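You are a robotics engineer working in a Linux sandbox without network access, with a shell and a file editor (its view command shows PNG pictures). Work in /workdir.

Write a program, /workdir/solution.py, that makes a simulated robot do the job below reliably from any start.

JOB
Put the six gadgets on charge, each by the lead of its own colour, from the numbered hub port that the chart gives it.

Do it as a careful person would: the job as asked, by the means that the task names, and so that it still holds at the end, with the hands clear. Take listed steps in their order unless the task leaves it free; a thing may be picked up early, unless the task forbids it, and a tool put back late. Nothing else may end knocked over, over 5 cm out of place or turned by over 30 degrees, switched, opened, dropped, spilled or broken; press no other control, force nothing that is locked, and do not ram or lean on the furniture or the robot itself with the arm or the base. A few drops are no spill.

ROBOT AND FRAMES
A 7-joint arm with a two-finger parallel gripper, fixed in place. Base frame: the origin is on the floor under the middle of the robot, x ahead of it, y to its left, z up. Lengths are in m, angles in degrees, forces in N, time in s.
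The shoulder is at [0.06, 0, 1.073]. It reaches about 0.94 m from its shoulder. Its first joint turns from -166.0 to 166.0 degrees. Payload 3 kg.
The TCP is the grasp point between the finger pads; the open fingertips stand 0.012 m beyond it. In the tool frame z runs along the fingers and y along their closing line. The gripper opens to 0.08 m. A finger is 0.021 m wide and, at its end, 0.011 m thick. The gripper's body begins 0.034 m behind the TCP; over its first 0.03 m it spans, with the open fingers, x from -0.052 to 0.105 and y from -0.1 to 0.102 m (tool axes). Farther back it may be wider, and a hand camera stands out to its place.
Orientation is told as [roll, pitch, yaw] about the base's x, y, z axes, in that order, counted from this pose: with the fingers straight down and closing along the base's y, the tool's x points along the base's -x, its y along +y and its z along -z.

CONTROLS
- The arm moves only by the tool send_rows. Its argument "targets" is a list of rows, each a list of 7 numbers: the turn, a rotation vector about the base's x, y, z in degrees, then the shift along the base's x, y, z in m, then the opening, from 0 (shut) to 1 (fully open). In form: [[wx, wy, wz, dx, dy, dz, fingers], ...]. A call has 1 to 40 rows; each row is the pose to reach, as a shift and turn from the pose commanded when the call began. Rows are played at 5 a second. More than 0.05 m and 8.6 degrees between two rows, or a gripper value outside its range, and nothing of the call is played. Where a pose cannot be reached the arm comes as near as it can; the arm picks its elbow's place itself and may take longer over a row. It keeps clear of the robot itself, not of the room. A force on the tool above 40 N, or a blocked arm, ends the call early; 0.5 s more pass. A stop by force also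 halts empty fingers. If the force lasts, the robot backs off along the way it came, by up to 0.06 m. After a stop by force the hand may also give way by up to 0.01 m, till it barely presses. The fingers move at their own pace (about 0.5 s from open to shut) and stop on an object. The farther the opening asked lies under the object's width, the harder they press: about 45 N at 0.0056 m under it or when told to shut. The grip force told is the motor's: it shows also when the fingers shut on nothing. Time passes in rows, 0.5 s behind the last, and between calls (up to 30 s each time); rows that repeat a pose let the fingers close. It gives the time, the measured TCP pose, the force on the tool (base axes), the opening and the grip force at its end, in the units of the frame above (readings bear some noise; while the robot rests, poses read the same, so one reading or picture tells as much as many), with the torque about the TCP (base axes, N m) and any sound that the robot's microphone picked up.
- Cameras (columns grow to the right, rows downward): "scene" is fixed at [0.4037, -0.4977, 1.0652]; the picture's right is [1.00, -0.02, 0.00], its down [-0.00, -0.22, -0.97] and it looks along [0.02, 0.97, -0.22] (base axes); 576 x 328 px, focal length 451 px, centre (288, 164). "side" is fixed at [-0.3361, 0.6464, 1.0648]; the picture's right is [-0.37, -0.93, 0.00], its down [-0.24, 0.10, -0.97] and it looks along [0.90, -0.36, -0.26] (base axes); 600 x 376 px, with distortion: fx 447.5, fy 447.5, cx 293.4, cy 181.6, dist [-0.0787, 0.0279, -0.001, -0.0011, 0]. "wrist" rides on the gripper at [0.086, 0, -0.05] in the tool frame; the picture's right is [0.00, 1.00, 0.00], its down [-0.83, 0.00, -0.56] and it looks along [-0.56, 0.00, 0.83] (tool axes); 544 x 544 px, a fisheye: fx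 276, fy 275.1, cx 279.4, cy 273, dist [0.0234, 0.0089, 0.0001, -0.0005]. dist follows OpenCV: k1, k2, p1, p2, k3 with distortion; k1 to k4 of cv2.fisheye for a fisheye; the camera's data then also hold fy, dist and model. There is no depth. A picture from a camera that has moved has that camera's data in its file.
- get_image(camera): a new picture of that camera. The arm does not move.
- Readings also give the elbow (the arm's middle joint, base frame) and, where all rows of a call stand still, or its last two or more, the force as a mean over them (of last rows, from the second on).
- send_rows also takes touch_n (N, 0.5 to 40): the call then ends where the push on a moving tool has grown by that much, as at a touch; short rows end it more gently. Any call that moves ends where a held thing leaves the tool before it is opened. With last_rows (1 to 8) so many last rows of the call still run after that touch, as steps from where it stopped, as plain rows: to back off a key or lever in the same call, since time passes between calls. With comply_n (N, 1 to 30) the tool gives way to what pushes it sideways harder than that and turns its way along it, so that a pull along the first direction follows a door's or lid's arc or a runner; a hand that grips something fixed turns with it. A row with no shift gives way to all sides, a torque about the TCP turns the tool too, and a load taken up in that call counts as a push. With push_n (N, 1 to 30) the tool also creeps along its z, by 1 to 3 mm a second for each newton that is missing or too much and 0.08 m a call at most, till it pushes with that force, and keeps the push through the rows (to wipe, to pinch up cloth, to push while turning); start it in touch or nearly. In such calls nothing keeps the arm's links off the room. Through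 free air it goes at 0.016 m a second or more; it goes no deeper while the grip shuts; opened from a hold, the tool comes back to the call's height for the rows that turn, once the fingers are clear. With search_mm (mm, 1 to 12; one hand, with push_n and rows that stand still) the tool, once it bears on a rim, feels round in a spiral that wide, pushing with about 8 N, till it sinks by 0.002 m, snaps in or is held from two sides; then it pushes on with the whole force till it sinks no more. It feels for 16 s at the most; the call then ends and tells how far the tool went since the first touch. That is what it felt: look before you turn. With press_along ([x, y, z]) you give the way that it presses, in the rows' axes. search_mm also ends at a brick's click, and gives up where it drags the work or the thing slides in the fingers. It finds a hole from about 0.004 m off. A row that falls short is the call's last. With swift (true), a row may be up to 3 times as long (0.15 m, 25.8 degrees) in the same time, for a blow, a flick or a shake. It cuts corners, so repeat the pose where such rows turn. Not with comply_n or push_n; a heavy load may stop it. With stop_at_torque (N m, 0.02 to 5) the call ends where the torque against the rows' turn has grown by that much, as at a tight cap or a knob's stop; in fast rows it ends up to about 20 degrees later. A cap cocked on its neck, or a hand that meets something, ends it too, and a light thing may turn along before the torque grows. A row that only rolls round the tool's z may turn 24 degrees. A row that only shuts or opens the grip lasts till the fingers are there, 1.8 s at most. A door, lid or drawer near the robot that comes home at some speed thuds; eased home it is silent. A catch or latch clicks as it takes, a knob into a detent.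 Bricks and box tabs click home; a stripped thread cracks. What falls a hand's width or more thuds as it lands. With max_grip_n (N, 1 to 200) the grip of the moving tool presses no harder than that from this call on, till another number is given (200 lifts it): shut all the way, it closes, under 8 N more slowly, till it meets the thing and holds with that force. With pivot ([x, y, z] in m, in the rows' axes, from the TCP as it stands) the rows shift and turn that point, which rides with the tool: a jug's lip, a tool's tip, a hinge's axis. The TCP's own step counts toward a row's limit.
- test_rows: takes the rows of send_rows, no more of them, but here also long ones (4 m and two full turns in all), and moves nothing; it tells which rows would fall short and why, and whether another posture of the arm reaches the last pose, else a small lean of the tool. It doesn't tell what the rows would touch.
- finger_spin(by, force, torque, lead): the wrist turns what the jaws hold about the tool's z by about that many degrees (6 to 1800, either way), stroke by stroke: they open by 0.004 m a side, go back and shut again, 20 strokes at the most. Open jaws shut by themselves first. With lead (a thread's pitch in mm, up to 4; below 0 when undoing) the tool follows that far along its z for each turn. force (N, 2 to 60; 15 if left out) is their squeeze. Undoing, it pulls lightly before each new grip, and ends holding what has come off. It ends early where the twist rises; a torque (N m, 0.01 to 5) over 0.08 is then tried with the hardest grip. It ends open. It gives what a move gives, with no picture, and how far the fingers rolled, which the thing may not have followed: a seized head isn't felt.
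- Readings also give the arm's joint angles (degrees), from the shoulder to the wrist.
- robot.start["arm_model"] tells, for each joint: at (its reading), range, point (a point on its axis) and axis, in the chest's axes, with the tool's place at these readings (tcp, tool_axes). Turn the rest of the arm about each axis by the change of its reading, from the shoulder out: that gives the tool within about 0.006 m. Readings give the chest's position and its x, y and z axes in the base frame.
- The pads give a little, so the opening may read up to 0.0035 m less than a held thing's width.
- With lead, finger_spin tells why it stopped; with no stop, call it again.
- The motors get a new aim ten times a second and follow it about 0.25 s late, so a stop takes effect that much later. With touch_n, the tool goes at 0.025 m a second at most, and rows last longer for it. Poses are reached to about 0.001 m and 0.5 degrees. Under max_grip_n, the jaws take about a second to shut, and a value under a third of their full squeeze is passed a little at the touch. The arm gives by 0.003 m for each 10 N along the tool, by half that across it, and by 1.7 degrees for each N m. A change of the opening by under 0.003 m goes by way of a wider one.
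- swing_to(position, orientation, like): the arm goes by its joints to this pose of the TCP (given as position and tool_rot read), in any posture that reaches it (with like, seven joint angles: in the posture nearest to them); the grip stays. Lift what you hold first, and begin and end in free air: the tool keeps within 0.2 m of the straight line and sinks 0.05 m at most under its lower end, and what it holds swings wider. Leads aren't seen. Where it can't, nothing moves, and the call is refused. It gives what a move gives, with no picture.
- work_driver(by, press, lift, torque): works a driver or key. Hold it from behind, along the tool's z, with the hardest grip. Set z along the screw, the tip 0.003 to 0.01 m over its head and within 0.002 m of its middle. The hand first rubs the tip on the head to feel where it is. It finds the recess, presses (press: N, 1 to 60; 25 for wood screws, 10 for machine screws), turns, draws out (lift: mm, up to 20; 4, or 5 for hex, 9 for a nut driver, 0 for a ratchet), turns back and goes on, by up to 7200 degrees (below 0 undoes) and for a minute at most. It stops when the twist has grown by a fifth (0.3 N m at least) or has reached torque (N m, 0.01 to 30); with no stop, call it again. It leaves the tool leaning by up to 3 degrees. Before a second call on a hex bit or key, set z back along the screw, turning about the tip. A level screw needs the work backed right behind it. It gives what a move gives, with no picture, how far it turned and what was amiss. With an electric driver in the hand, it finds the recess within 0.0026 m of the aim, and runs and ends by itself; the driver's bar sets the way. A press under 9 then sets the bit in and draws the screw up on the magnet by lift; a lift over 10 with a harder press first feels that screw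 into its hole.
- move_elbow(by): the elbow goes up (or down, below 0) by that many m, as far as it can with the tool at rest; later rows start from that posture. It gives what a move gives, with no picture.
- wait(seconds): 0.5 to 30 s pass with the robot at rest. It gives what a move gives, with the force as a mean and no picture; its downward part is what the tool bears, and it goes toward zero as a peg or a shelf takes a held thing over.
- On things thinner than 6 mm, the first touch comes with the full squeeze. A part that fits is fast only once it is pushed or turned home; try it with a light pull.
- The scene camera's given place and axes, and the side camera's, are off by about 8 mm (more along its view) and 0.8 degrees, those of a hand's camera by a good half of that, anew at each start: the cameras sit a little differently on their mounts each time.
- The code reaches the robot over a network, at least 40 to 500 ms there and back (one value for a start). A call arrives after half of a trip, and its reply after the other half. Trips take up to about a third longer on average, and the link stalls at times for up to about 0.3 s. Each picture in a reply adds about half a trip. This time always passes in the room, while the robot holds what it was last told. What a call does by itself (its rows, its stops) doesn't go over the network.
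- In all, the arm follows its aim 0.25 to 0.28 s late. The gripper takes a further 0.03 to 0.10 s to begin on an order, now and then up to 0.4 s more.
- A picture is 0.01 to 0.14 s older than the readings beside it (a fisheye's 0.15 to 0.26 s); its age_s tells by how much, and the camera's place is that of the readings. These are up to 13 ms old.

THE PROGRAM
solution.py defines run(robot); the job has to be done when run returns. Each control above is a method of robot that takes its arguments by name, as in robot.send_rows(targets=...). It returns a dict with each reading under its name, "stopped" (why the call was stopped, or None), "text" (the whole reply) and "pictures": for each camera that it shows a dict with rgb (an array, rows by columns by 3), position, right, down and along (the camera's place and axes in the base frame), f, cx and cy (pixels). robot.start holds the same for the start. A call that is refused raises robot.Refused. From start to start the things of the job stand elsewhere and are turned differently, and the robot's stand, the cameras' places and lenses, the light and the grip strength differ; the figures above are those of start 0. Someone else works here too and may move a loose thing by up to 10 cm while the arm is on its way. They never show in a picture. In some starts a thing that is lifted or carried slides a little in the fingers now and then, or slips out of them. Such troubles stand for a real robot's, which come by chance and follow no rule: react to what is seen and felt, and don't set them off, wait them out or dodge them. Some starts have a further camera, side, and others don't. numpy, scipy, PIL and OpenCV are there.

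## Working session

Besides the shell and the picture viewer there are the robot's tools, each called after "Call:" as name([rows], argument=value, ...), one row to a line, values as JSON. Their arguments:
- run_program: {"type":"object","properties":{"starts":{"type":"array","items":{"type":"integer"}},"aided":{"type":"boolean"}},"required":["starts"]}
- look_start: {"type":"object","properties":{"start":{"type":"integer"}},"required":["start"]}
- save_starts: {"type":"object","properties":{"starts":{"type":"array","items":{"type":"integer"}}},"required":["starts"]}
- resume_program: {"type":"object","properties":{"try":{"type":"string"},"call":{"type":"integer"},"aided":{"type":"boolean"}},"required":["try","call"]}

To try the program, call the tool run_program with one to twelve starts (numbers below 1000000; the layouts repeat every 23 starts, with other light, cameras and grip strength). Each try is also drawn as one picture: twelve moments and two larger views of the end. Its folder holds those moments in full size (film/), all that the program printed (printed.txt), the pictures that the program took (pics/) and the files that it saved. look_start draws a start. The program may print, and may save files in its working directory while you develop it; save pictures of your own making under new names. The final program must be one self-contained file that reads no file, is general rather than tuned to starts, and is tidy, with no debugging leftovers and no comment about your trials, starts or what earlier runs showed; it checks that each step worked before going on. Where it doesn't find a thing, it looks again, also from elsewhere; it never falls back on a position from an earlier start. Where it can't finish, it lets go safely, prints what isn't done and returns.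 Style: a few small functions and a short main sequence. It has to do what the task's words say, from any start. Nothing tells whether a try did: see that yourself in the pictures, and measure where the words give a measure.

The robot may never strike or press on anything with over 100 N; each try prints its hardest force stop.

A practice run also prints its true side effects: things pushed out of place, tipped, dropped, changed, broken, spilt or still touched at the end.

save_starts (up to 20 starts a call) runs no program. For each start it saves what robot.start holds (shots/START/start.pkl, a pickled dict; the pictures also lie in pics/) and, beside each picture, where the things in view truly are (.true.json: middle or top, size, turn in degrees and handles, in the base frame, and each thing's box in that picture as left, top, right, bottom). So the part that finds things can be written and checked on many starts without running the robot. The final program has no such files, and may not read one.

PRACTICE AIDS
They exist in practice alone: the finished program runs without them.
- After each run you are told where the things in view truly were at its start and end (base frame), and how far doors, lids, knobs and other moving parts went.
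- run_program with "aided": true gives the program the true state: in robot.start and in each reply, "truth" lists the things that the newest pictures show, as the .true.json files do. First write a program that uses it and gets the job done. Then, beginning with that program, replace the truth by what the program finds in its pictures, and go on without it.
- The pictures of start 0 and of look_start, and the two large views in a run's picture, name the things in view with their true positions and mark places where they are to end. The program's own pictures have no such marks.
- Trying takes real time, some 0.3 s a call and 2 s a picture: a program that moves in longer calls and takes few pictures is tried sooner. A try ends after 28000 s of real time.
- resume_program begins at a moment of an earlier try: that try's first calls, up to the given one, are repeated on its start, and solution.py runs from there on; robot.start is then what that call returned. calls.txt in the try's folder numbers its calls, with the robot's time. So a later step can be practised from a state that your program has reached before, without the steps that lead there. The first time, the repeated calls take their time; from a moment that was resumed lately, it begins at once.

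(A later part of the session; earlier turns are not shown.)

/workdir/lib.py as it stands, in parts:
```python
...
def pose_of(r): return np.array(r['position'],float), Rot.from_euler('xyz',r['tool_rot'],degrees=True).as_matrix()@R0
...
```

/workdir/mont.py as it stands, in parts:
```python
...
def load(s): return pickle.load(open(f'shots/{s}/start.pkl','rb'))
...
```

View /workdir/v/a.png

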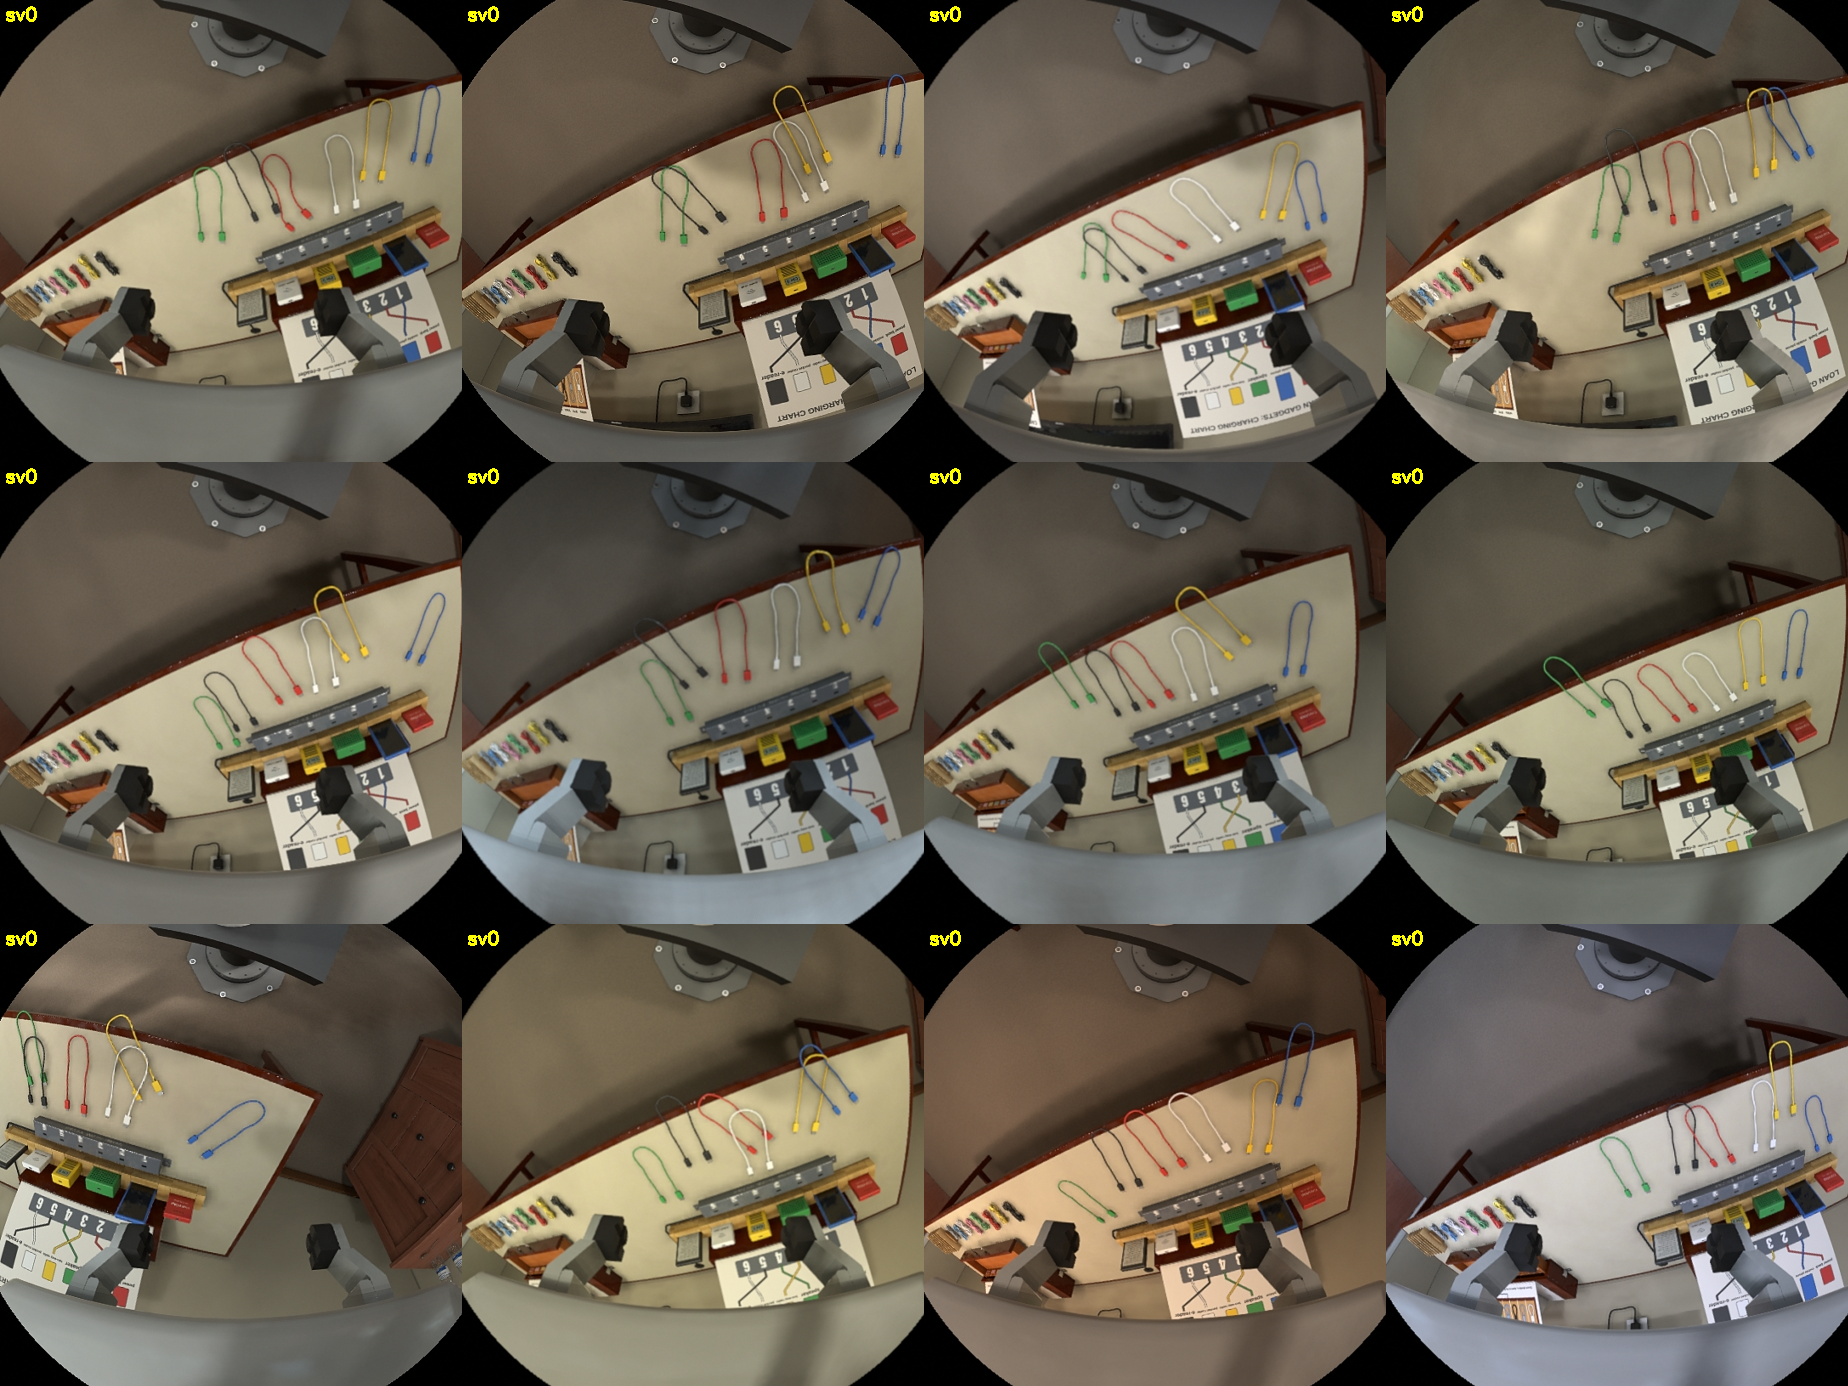

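```bash
cd /workdir; ls; cat lib.py; cat exp.py; cat show.py
```

```text
exp.py
lib.py
m2.py
mont.py
pics
runs
shots
show.py
solution.py
start0
t1.py
t2.py
v
import numpy as np, cv2, pickle, time
from scipy.spatial.transform import Rotation as Rot
R0=np.diag([-1.,1,-1])
UP=np.array([0,0,1.])
def unit(v): v=np.asarray(v,float); return v/np.linalg.norm(v)
def rot(axis,deg): return Rot.from_rotvec(unit(axis)*np.radians(deg)).as_matrix()
def pose_of(r): return np.array(r['position'],float), Rot.from_euler('xyz',r['tool_rot'],degrees=True).as_matrix()@R0
def rpy(R): return Rot.from_matrix(R@R0.T).as_euler('xyz',degrees=True)
def project(c,P):
    P=np.asarray(P,float); d=P-c['position']
    x,y,z=d@c['right'],d@c['down'],d@c['along']
    k=c.get('dist'); fx=c['f']; fy=c.get('fy',fx)
    if c.get('model')=='fisheye':
        r=np.hypot(x,y)+1e-12; t=np.arctan2(r,z); t2=t*t
        s=t*(1+t2*(k[0]+t2*(k[1]+t2*(k[2]+t2*k[3]))))/r
        a,b=x*s,y*s
    else:
        a,b=x/z,y/z
        if k is not None:
            r2=a*a+b*b; s=1+r2*(k[0]+r2*(k[1]+r2*k[4]))
            a,b=a*s+2*k[2]*a*b+k[3]*(r2+2*a*a), b*s+k[2]*(r2+2*b*b)+2*k[3]*a*b
    return np.stack([c['cx']+fx*a,c['cy']+fy*b],-1)
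def rays(c,uv):
    uv=np.asarray(uv,float); fx=c['f']; fy=c.get('fy',fx); k=c.get('dist')
    a=(uv[...,0]-c['cx'])/fx; b=(uv[...,1]-c['cy'])/fy
    if c.get('model')=='fisheye':
        td=np.hypot(a,b)+1e-12; t=td.copy()
        for _ in range(8):
            t2=t*t; t=td/(1+t2*(k[0]+t2*(k[1]+t2*(k[2]+t2*k[3]))))
        x,y,z=a/td*np.sin(t),b/td*np.sin(t),np.cos(t)
    else:
        x,y=a,b
        if k is not None:
            for _ in range(10):
                r2=x*x+y*y; s=1+r2*(k[0]+r2*(k[1]+r2*k[4]))
                x,y=(a-2*k[2]*x*y-k[3]*(r2+2*x*x))/s,(b-k[2]*(r2+2*y*y)-2*k[3]*x*y)/s
        z=np.ones_like(x)
    d=x[...,None]*c['right']+y[...,None]*c['down']+z[...,None]*c['along']
    return d/np.linalg.norm(d,axis=-1,keepdims=True)
def onplane(c,uv,z):
    d=rays(c,uv); return c['position']+d*((z-c['position'][2])/d[...,2])[...,None]
class Arm:
    def __init__(s,robot):
        s.robot=robot; s.r=robot.start; s.p,s.R=pose_of(s.r); s.g=1.0; s.n=0; s.log=[]
    def rows(s,p,R,g=None,step=0.04,turn=8,hold=0,n=None):
        g=s.g if g is None else g
        w=Rot.from_matrix(R@s.R.T).as_rotvec(degrees=True); d=np.asarray(p)-s.p
        n=n or max(1,int(np.ceil(max(np.linalg.norm(d)/step,np.linalg.norm(w)/turn))))
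        return [[*(w*f),*(d*f),g] for f in [(i+1)/n for i in range(n)]+[1]*hold]
    def go(s,p=None,R=None,g=None,step=0.04,turn=8,hold=0,**kw):
        p=s.p if p is None else np.asarray(p,float); R=s.R if R is None else R
        rows=s.rows(p,R,g,step,turn,hold)
        if len(rows)>40:
            w=Rot.from_matrix(R@s.R.T).as_rotvec()
            s.go((s.p+p)/2,Rot.from_rotvec(w/2).as_matrix()@s.R,g,step,turn,0,**kw)
            return s.go(p,R,g,step,turn,hold,**kw)
        s.r=s.robot.send_rows(targets=[[float(x) for x in r] for r in rows],**kw)
        s.g=rows[-1][6]
        pm,Rm=pose_of(s.r)
        if s.r['stopped'] or kw.get('push_n') or kw.get('comply_n'):
            print('STOP',s.r['stopped']); s.p,s.R=pm,Rm
        else: s.p,s.R=p,R
        s.err=(pm-p,Rot.from_matrix(Rm@R.T).as_rotvec(degrees=True))
        return s.r
    def show(s,tag=''):
        r=s.r; print(tag,'t',r['time'],r['position'],r['tool_rot'],'F',r['ft_force'],'T',r['torque'],'w',r['grip_width'],r['finger_force'],'q',r['joint angles'],'err',np.round(s.err[0]*1000,1),np.round(s.err[1],2))
    def snap(s,name,cam='wrist'):
        r=s.robot.get_image(camera=cam); c=dict(r['pictures'][cam]); c['read']={k:v for k,v in r.items() if k not in('pictures',)}
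        c['last']={k:v for k,v in s.r.items() if k not in('pictures',)}
        pickle.dump(c,open(f'{name}.pkl','wb')); return c
class Kin:
    def __init__(s,start):
        m=start['arm_model']; C=np.array(start['chest axes']).T; o=np.array(start['chest position'])
        s.at=np.array(m['at']); s.lo,s.hi=np.array(m['range']).T
        s.pt=np.array(m['point'])@C.T+o; s.ax=np.array([unit(C@a) for a in m['axis']])
        s.tcp=C@m['tcp']+o; s.R=Rot.from_matrix(C@np.array(m['tool_axes']).T).as_matrix()
    def fk(s,q):
        Rs=Rot.from_rotvec(s.ax*np.radians(q-s.at)[:,None]).as_matrix()
        R=np.eye(3); t=np.zeros(3); pts=np.zeros((7,3)); ax=np.zeros((7,3))
        for i in range(7):
            pts[i]=R@s.pt[i]+t; ax[i]=R@s.ax[i]
            R=R@Rs[i]; t=pts[i]-R@s.pt[i]
        p=R@s.tcp+t
        return p,R@s.R,np.vstack([np.cross(ax,p-pts).T,ax.T]),pts
    def margin(s,q): return np.minimum(q-s.lo,s.hi-q).min()
    def ik(s,p,R,q,it=60,centre=True):
        q=np.array(q,float); W=np.array([1,1,1,.3,.3,.3])
        for k in range(it):
            pk,Rk,J,_=s.fk(q); e=np.r_[p-pk,Rot.from_matrix(R@Rk.T).as_rotvec()]*W; J=J*W[:,None]
            Ji=J.T@np.linalg.inv(J@J.T+1e-4*np.eye(6)); dq=np.degrees(Ji@e)
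            if centre and k<it-8:
                g=3*(np.exp(-(q-s.lo)/20)-np.exp(-(s.hi-q)/20))*6
                dq+=g-Ji@(J@g)
            q=np.clip(q+dq*min(1,20/(abs(dq).max()+1e-9)),s.lo,s.hi)
        return q,np.linalg.norm(e)
def lean_R(d,a,cam):
    # plug axis d horizontal, hand leaning back by a; cam=+1 camera on the tip's side
    a=np.radians(a); z=d*np.sin(a)-UP*np.cos(a); x=cam*(d*np.cos(a)+UP*np.sin(a))
    return np.array([x,np.cross(z,x),z]).T
def swing(a,p,R,q):
    a.r=a.robot.swing_to(position=[float(x) for x in p],orientation=[float(x) for x in rpy(R)],like=[float(x) for x in q])
    a.p,a.R=np.array(p,float),R; pm,Rm=pose_of(a.r)
    a.err=(pm-p,Rot.from_matrix(Rm@R.T).as_rotvec(degrees=True))
    if a.r['stopped']: print('SWING STOP',a.r['stopped'])
def near_thing(truth,name,p):
    return min([t for t in truth if t['name']==name],key=lambda t:np.linalg.norm(np.array(t['centre'])-p))
def rv(R): return Rot.from_matrix(R).as_rotvec()
def between(a,b,n):
    w=rv(b[1]@a[1].T)
    return [(a[0]+(b[0]-a[0])*f,Rot.from_rotvec(w*f).as_matrix()@a[1]) for f in np.arange(1,n+1)/n]
def postures(K,p,R):
    az=np.degrees(np.arctan2(p[1],p[0]-.06)); out=[]
    for q5 in (0,-100,100,-145,145):
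        for q7 in (-150,-40,80):
            q,e=K.ik(p,R,[az,20,0,130,q5,25,q7],30)
            if e<1e-3 and not any(abs(q-o).max()<25 for o in out): out.append(q)
    return sorted(out,key=lambda q:strain(K,q))
def strain_res(K,q):
    a=np.exp(-(q-K.lo)/12); b=np.exp(-(K.hi-q)/12)
    r=np.r_[4*(a+b),q[2]/80]; J=np.vstack([np.diag(4*(b-a)/12),np.eye(7)[2]/80]); return r,J
def strain(K,q): return (strain_res(K,q)[0]**2).sum()
def fit_path(K,poses,Q,q0=None,tight=(),it=25):
    Q=np.array(Q,float); n=len(Q)
    for k in range(it):
        H=np.zeros((7*n,7*n)); g=np.zeros(7*n); cost=0
        for i,(p,R) in enumerate(poses):
            pk,Rk,J,_=K.fk(Q[i]); w=np.r_[[100]*3,[12]*3]*(20 if i in tight or i==n-1 else 1)
            e=np.r_[pk-p,rv(Rk@R.T)]*w; J=J*w[:,None]*np.pi/180
            r,Jr=strain_res(K,Q[i]); s=slice(7*i,7*i+7)
            H[s,s]+=J.T@J+Jr.T@Jr; g[s]+=J.T@e+Jr.T@r; cost+=e@e+r@r
            prev=Q[i-1] if i else q0
            if prev is not None:
                d=(Q[i]-prev)/40; cost+=d@d; H[s,s]+=np.eye(7)/1600; g[s]+=d/40
                if i:
                    t=slice(7*i-7,7*i); H[t,t]+=np.eye(7)/1600; H[s,t]-=np.eye(7)/1600; H[t,s]-=np.eye(7)/1600; g[t]-=d/40
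        dq=-np.linalg.solve(H+2e-4*np.eye(7*n),g).reshape(n,7)
        Q=np.clip(Q+dq*min(1,20/abs(dq).max()),K.lo,K.hi)
    return cost,Q
def plan(K,q0,poses):
    best=None; n=len(poses)
    for qg in postures(K,*poses[-1])[:5]:
        c,Q=fit_path(K,poses,[q0+(qg-q0)*(i+1)/n for i in range(n)],q0)
        if best is None or c<best[0]: best=(c,Q)
    return best
def follow(a,K,poses,snap=None):
    c,Q=plan(K,np.array(a.r['joint angles']),poses); print('plan cost',round(c,1)); 
    for i,q in enumerate(Q):
        p,R=poses[-1] if i==len(Q)-1 else K.fk(q)[:2]
        swing(a,p,R,q); print('  ',q.round(),np.round(np.array(a.r['joint angles'])-q),np.round((p-poses[i][0])*1000),np.degrees(np.linalg.norm(rv(R@poses[i][1].T))).round())
        if snap: a.snap(f'{snap}{i}','scene')
def truths(a):
    return a.robot.get_image(camera='scene')['truth']
np.set_printoptions(suppress=True,linewidth=200)
def run(robot):
    a=Arm(robot); K=Kin(robot.start)
    for i,az in enumerate((20,-40)):
        R=rot(UP,az)@R0; p=np.array([.06,0,1.15])+rot(UP,az)@[.34,0,0]
        q,e=K.ik(p,R,[az,-30,0,140,0,70,0]); swing(a,p,R,q); a.show(); a.snap(f'sv{i}')
import sys,cv2,pickle,numpy as np,glob
def ld(f):
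    return pickle.load(open(f,'rb'))
def show(out,files,scale=1,cols=2,crop=None):
    ims=[]
    for f in files:
        a=ld(f)['rgb'][...,::-1] if f.endswith('.pkl') else cv2.imread(f)
        if crop: a=a[crop[1]:crop[3],crop[0]:crop[2]]
        a=cv2.resize(a,None,fx=scale,fy=scale,interpolation=cv2.INTER_CUBIC)
        cv2.putText(a,f.split('/')[-1][:-4],(5,20),0,0.6,(0,255,255),2); ims.append(a)
    tile(out,ims,cols)
def tile(out,ims,cols):
    h=max(i.shape[0] for i in ims);w=max(i.shape[1] for i in ims)
    rows=-(-len(ims)//cols); M=np.zeros((h*rows,w*min(cols,len(ims)),3),np.uint8)
    for k,i in enumerate(ims): M[k//cols*h:k//cols*h+i.shape[0],k%cols*w:k%cols*w+i.shape[1]]=i
    cv2.imwrite(out,M)
if __name__=='__main__':
    a=sys.argv[1:]
    crop=None
    if a[3].startswith('crop='): crop=[int(x) for x in a.pop(3)[5:].split(',')]
    show(a[0],a[3:],float(a[1]),int(a[2]),crop)
```

View /workdir/start0/pics/000_scene.png

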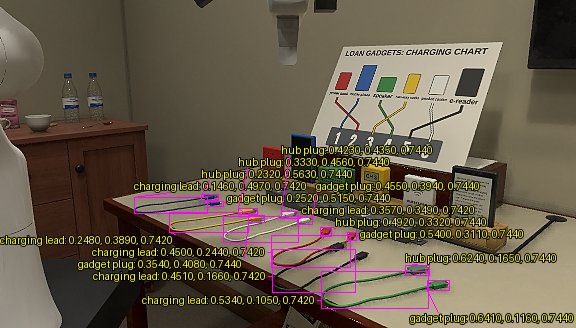

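```bash
cd /workdir; ls runs/003_start0 runs/005_start0 runs/006_start0 runs/007_start0; python3 show.py v/a.png 1.3 2 runs/003_start0/p0.pkl runs/003_start0/p1.pkl runs/003_start0/p3.pkl runs/003_start0/p4.pkl
```

```text
runs/003_start0:
calls.txt
d0.pkl
d3.pkl
film
film.png
p0.pkl
p1.pkl
p2_0.pkl
p2_1.pkl
p2_2.pkl
p3.pkl
p4.pkl
p6.pkl
pics
printed.txt
s0.pkl
s3.pkl
s5.pkl
s6.pkl
solution.py

runs/005_start0:
calls.txt
d0.pkl
d1.pkl
d2.pkl
d3.pkl
d4.pkl
d4d.pkl
d4s.pkl
film
film.png
pics
printed.txt
solution.py

runs/006_start0:
calls.txt
e0.pkl
e1.pkl
e2.pkl
e2s.pkl
e3.pkl
e3d.pkl
e3s.pkl
e4s.pkl
film
film.png
pics
printed.txt
solution.py

runs/007_start0:
calls.txt
film
film.png
h0d.pkl
h0s.pkl
h1d.pkl
h1s.pkl
h2d.pkl
h2s.pkl
pd.pkl
pics
printed.txt
ps.pkl
qd.pkl
qs.pkl
rd.pkl
rs.pkl
solution.py
yd.pkl
ys.pkl
```

View /workdir/v/a.png

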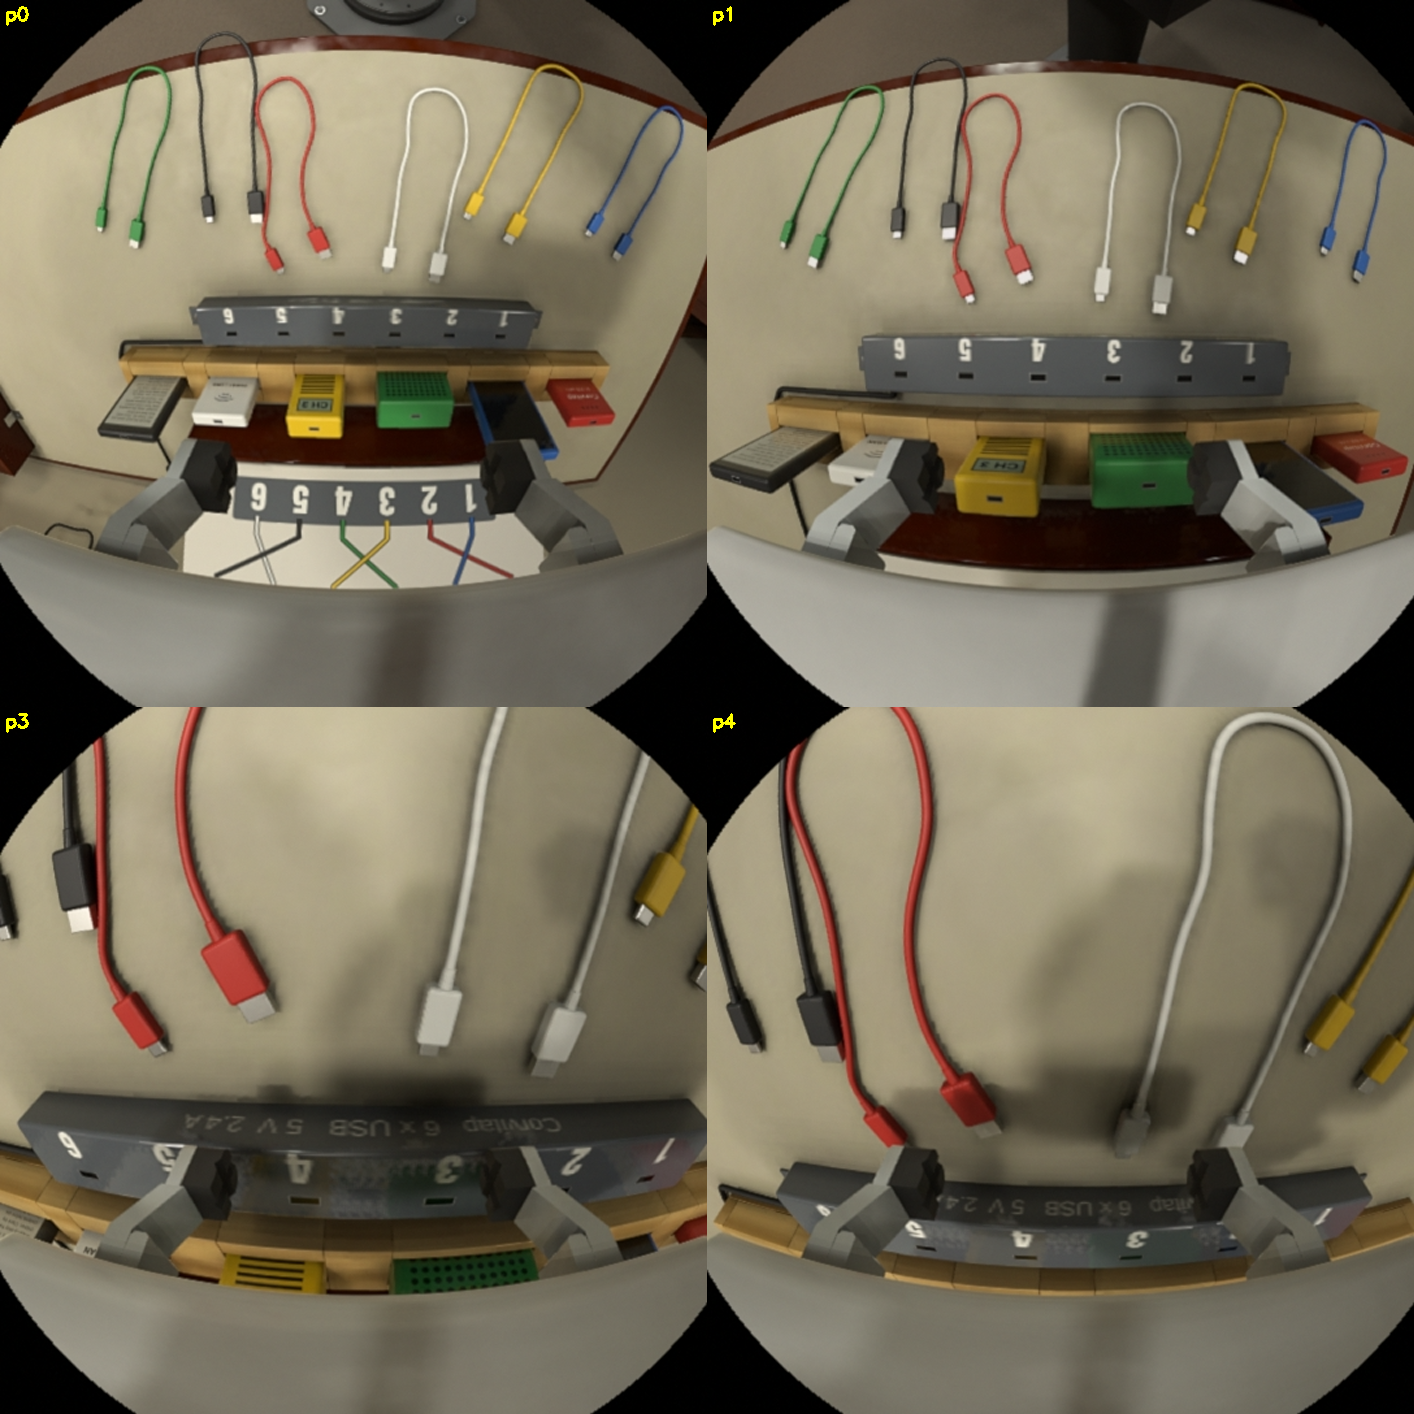

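```bash
cd /workdir; cat runs/007_start0/calls.txt | cut -c1-150 | tail -32; ls -l --time-style=full-iso runs/007_start0 runs/007_start0/pics | cut -c30-120 | head -50; nproc
```

```text
1 1.6 s send_rows
2 5.3 s swing_to
3 7.5 s send_rows
4 8.9 s send_rows
5 11.1 s send_rows
6 13.9 s send_rows
7 14.3 s get_image
8 15.0 s get_image
9 17.8 s send_rows
10 18.2 s get_image
11 18.9 s get_image
12 21.9 s send_rows
13 22.3 s get_image
14 23.0 s get_image
15 25.5 s swing_to
16 27.3 s swing_to
17 29.0 s swing_to
18 30.7 s swing_to
19 31.2 s get_image
20 31.9 s get_image
21 34.5 s swing_to
22 36.6 s swing_to
23 38.9 s swing_to
24 39.3 s get_image
25 40.0 s get_image
26 42.8 s send_rows
27 43.2 s get_image
28 43.9 s get_image
29 46.2 s send_rows
30 46.7 s get_image
31 47.3 s get_image


599 1970-01-01 00:00:00.000000000 +0000 calls.txt
096 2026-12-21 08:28:02.280225906 +0000 film
943 1970-01-01 00:00:00.000000000 +0000 film.png
609 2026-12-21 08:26:45.163780429 +0000 h0d.pkl
485 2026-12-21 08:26:43.268110138 +0000 h0s.pkl
607 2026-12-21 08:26:53.426469341 +0000 h1d.pkl
483 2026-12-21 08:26:51.363345908 +0000 h1s.pkl
608 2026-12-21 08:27:01.885960477 +0000 h2d.pkl
484 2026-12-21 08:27:00.117794812 +0000 h2s.pkl
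406 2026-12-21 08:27:30.918340082 +0000 pd.pkl
096 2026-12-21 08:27:45.476431545 +0000 pics
712 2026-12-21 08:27:45.492619841 +0000 printed.txt
282 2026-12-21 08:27:28.476489638 +0000 ps.pkl
608 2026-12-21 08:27:38.684197108 +0000 qd.pkl
484 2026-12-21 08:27:36.780613243 +0000 qs.pkl
813 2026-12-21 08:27:45.492619841 +0000 rd.pkl
689 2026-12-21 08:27:43.719904856 +0000 rs.pkl
317 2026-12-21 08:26:25.013405168 +0000 solution.py
412 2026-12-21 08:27:14.920003512 +0000 yd.pkl
288 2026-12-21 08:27:13.139751629 +0000 ys.pkl



98 1970-01-01 00:00:00.000000000 +0000 000_scene.json
91 1970-01-01 00:00:00.000000000 +0000 000_scene.png
79 1970-01-01 00:00:00.000000000 +0000 000_side.json
39 1970-01-01 00:00:00.000000000 +0000 000_side.png
66 1970-01-01 00:00:00.000000000 +0000 000_wrist.json
99 1970-01-01 00:00:00.000000000 +0000 000_wrist.png
98 1970-01-01 00:00:00.000000000 +0000 009_scene.json
86 1970-01-01 00:00:00.000000000 +0000 009_scene.png
79 1970-01-01 00:00:00.000000000 +0000 010_side.json
05 1970-01-01 00:00:00.000000000 +0000 010_side.png
98 1970-01-01 00:00:00.000000000 +0000 012_scene.json
60 1970-01-01 00:00:00.000000000 +0000 012_scene.png
79 1970-01-01 00:00:00.000000000 +0000 013_side.json
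20 1970-01-01 00:00:00.000000000 +0000 013_side.png
98 1970-01-01 00:00:00.000000000 +0000 015_scene.json
29 1970-01-01 00:00:00.000000000 +0000 015_scene.png
79 1970-01-01 00:00:00.000000000 +0000 016_side.json
54 1970-01-01 00:00:00.000000000 +0000 016_side.png
96 1970-01-01 00:00:00.000000000 +0000 022_scene.json
27 1970-01-01 00:00:00.000000000 +0000 022_scene.png
79 1970-01-01 00:00:00.000000000 +0000 023_side.json
84 1970-01-01 00:00:00.000000000 +0000 023_side.png
98 1970-01-01 00:00:00.000000000 +0000 028_scene.json
02 1970-01-01 00:00:00.000000000 +0000 028_scene.png
79 1970-01-01 00:00:00.000000000 +0000 029_side.json
2
```

```bash
cd /workdir; python3 show.py v/a.png 0.7 4 runs/008_start*/sv0.pkl
```

```text
(no output)
```

View /workdir/v/a.png

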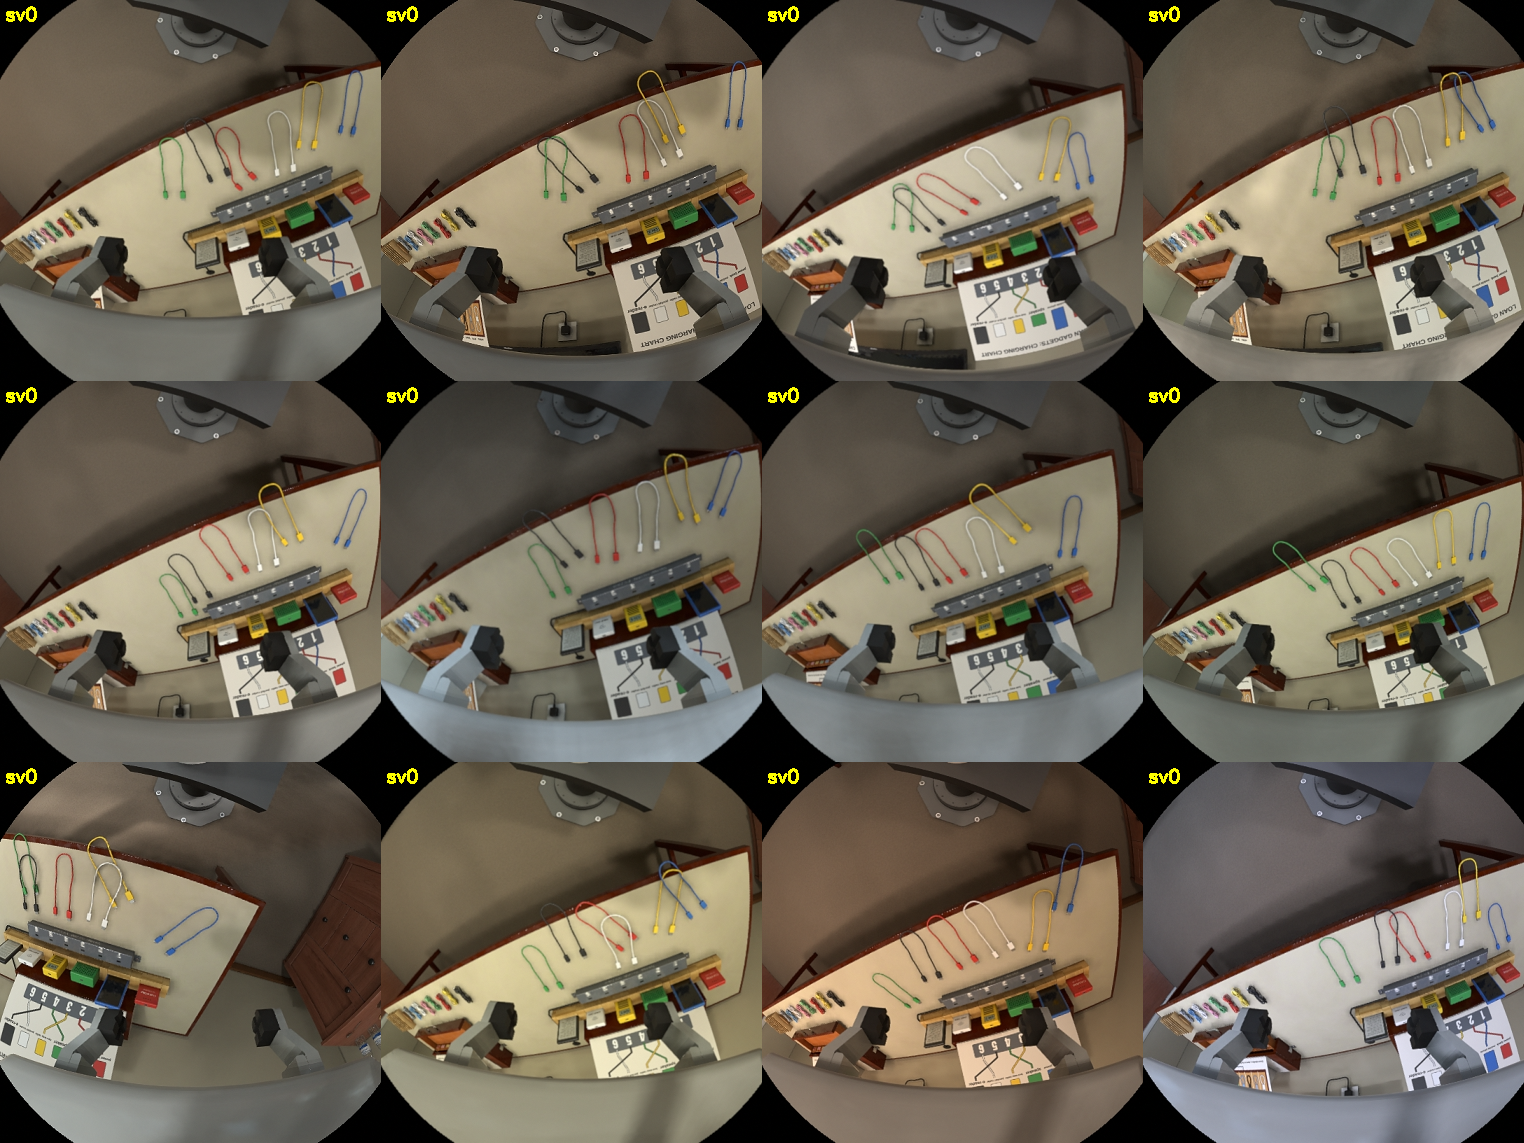

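```bash
cd /workdir; python3 show.py v/a.png 1.3 2 runs/003_start0/p2_0.pkl runs/003_start0/p2_2.pkl; python3 - <<'E'
import pickle,glob,numpy as np
from lib import *
for f in sorted(glob.glob('runs/008_start*/sv0.pkl')):
    c=pickle.load(open(f,'rb')); p,R=pose_of(c['last'])
    print(f[9:16],np.round(R.T@(c['position']-p)*1000,1),np.round(R.T@c['along'],3),np.round(R.T@c['right'],3),round(c['f']),c['cx'],c['cy'],c['rgb'].shape,c.get('age_s'))
E
```

```text
start0/ [ 85.8  -0.9 -50.9] [-0.56   0.002  0.829] [-0.001  1.    -0.003] 276 279.4 273.0 (544, 544, 3) 0.168
start1/ [ 86.2  -0.6 -51. ] [-0.562 -0.001  0.827] [-0.  1.  0.] 276 279.4 273.0 (544, 544, 3) 0.191
start10 [ 85.9  -0.2 -50.9] [-0.563  0.001  0.827] [ 0.     1.    -0.001] 276 279.4 273.0 (544, 544, 3) 0.191
start13 [ 86.8  -1.1 -50.8] [-0.561  0.     0.828] [-0.002  1.    -0.002] 276 279.4 273.0 (544, 544, 3) 0.237
start16 [ 87.   -0.7 -50.8] [-0.562  0.002  0.827] [ 0.001  1.    -0.002] 276 279.4 273.0 (544, 544, 3) 0.243
start2/ [ 85.9  -0.4 -50.8] [-0.562  0.001  0.827] [-0.     1.    -0.002] 276 279.4 273.0 (544, 544, 3) 0.204
start20 [ 85.7   0.7 -50.6] [-0.562  0.003  0.827] [ 0.     1.    -0.004] 276 279.4 273.0 (544, 544, 3) 0.216
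start21 [ 85.8   0.7 -50.7] [-0.563 -0.     0.827] [-0.001  1.    -0.   ] 276 279.4 273.0 (544, 544, 3) 0.202
start22 [ 85.   -0.7 -49.9] [-0.561  0.     0.828] [0.001 1.    0.   ] 276 279.4 273.0 (544, 544, 3) 0.163
start3/ [ 85.3   0.5 -49.7] [-0.56  -0.     0.829] [-0.001  1.    -0.001] 276 279.4 273.0 (544, 544, 3) 0.216
start5/ [ 86.3  -0.4 -51.1] [-0.563 -0.001  0.827] [-0.001  1.     0.001] 276 279.4 273.0 (544, 544, 3) 0.193
start6/ [ 87.1   0.5 -50.9] [-0.563  0.     0.826] [0.001 1.    0.   ] 276 279.4 273.0 (544, 544, 3) 0.254
```

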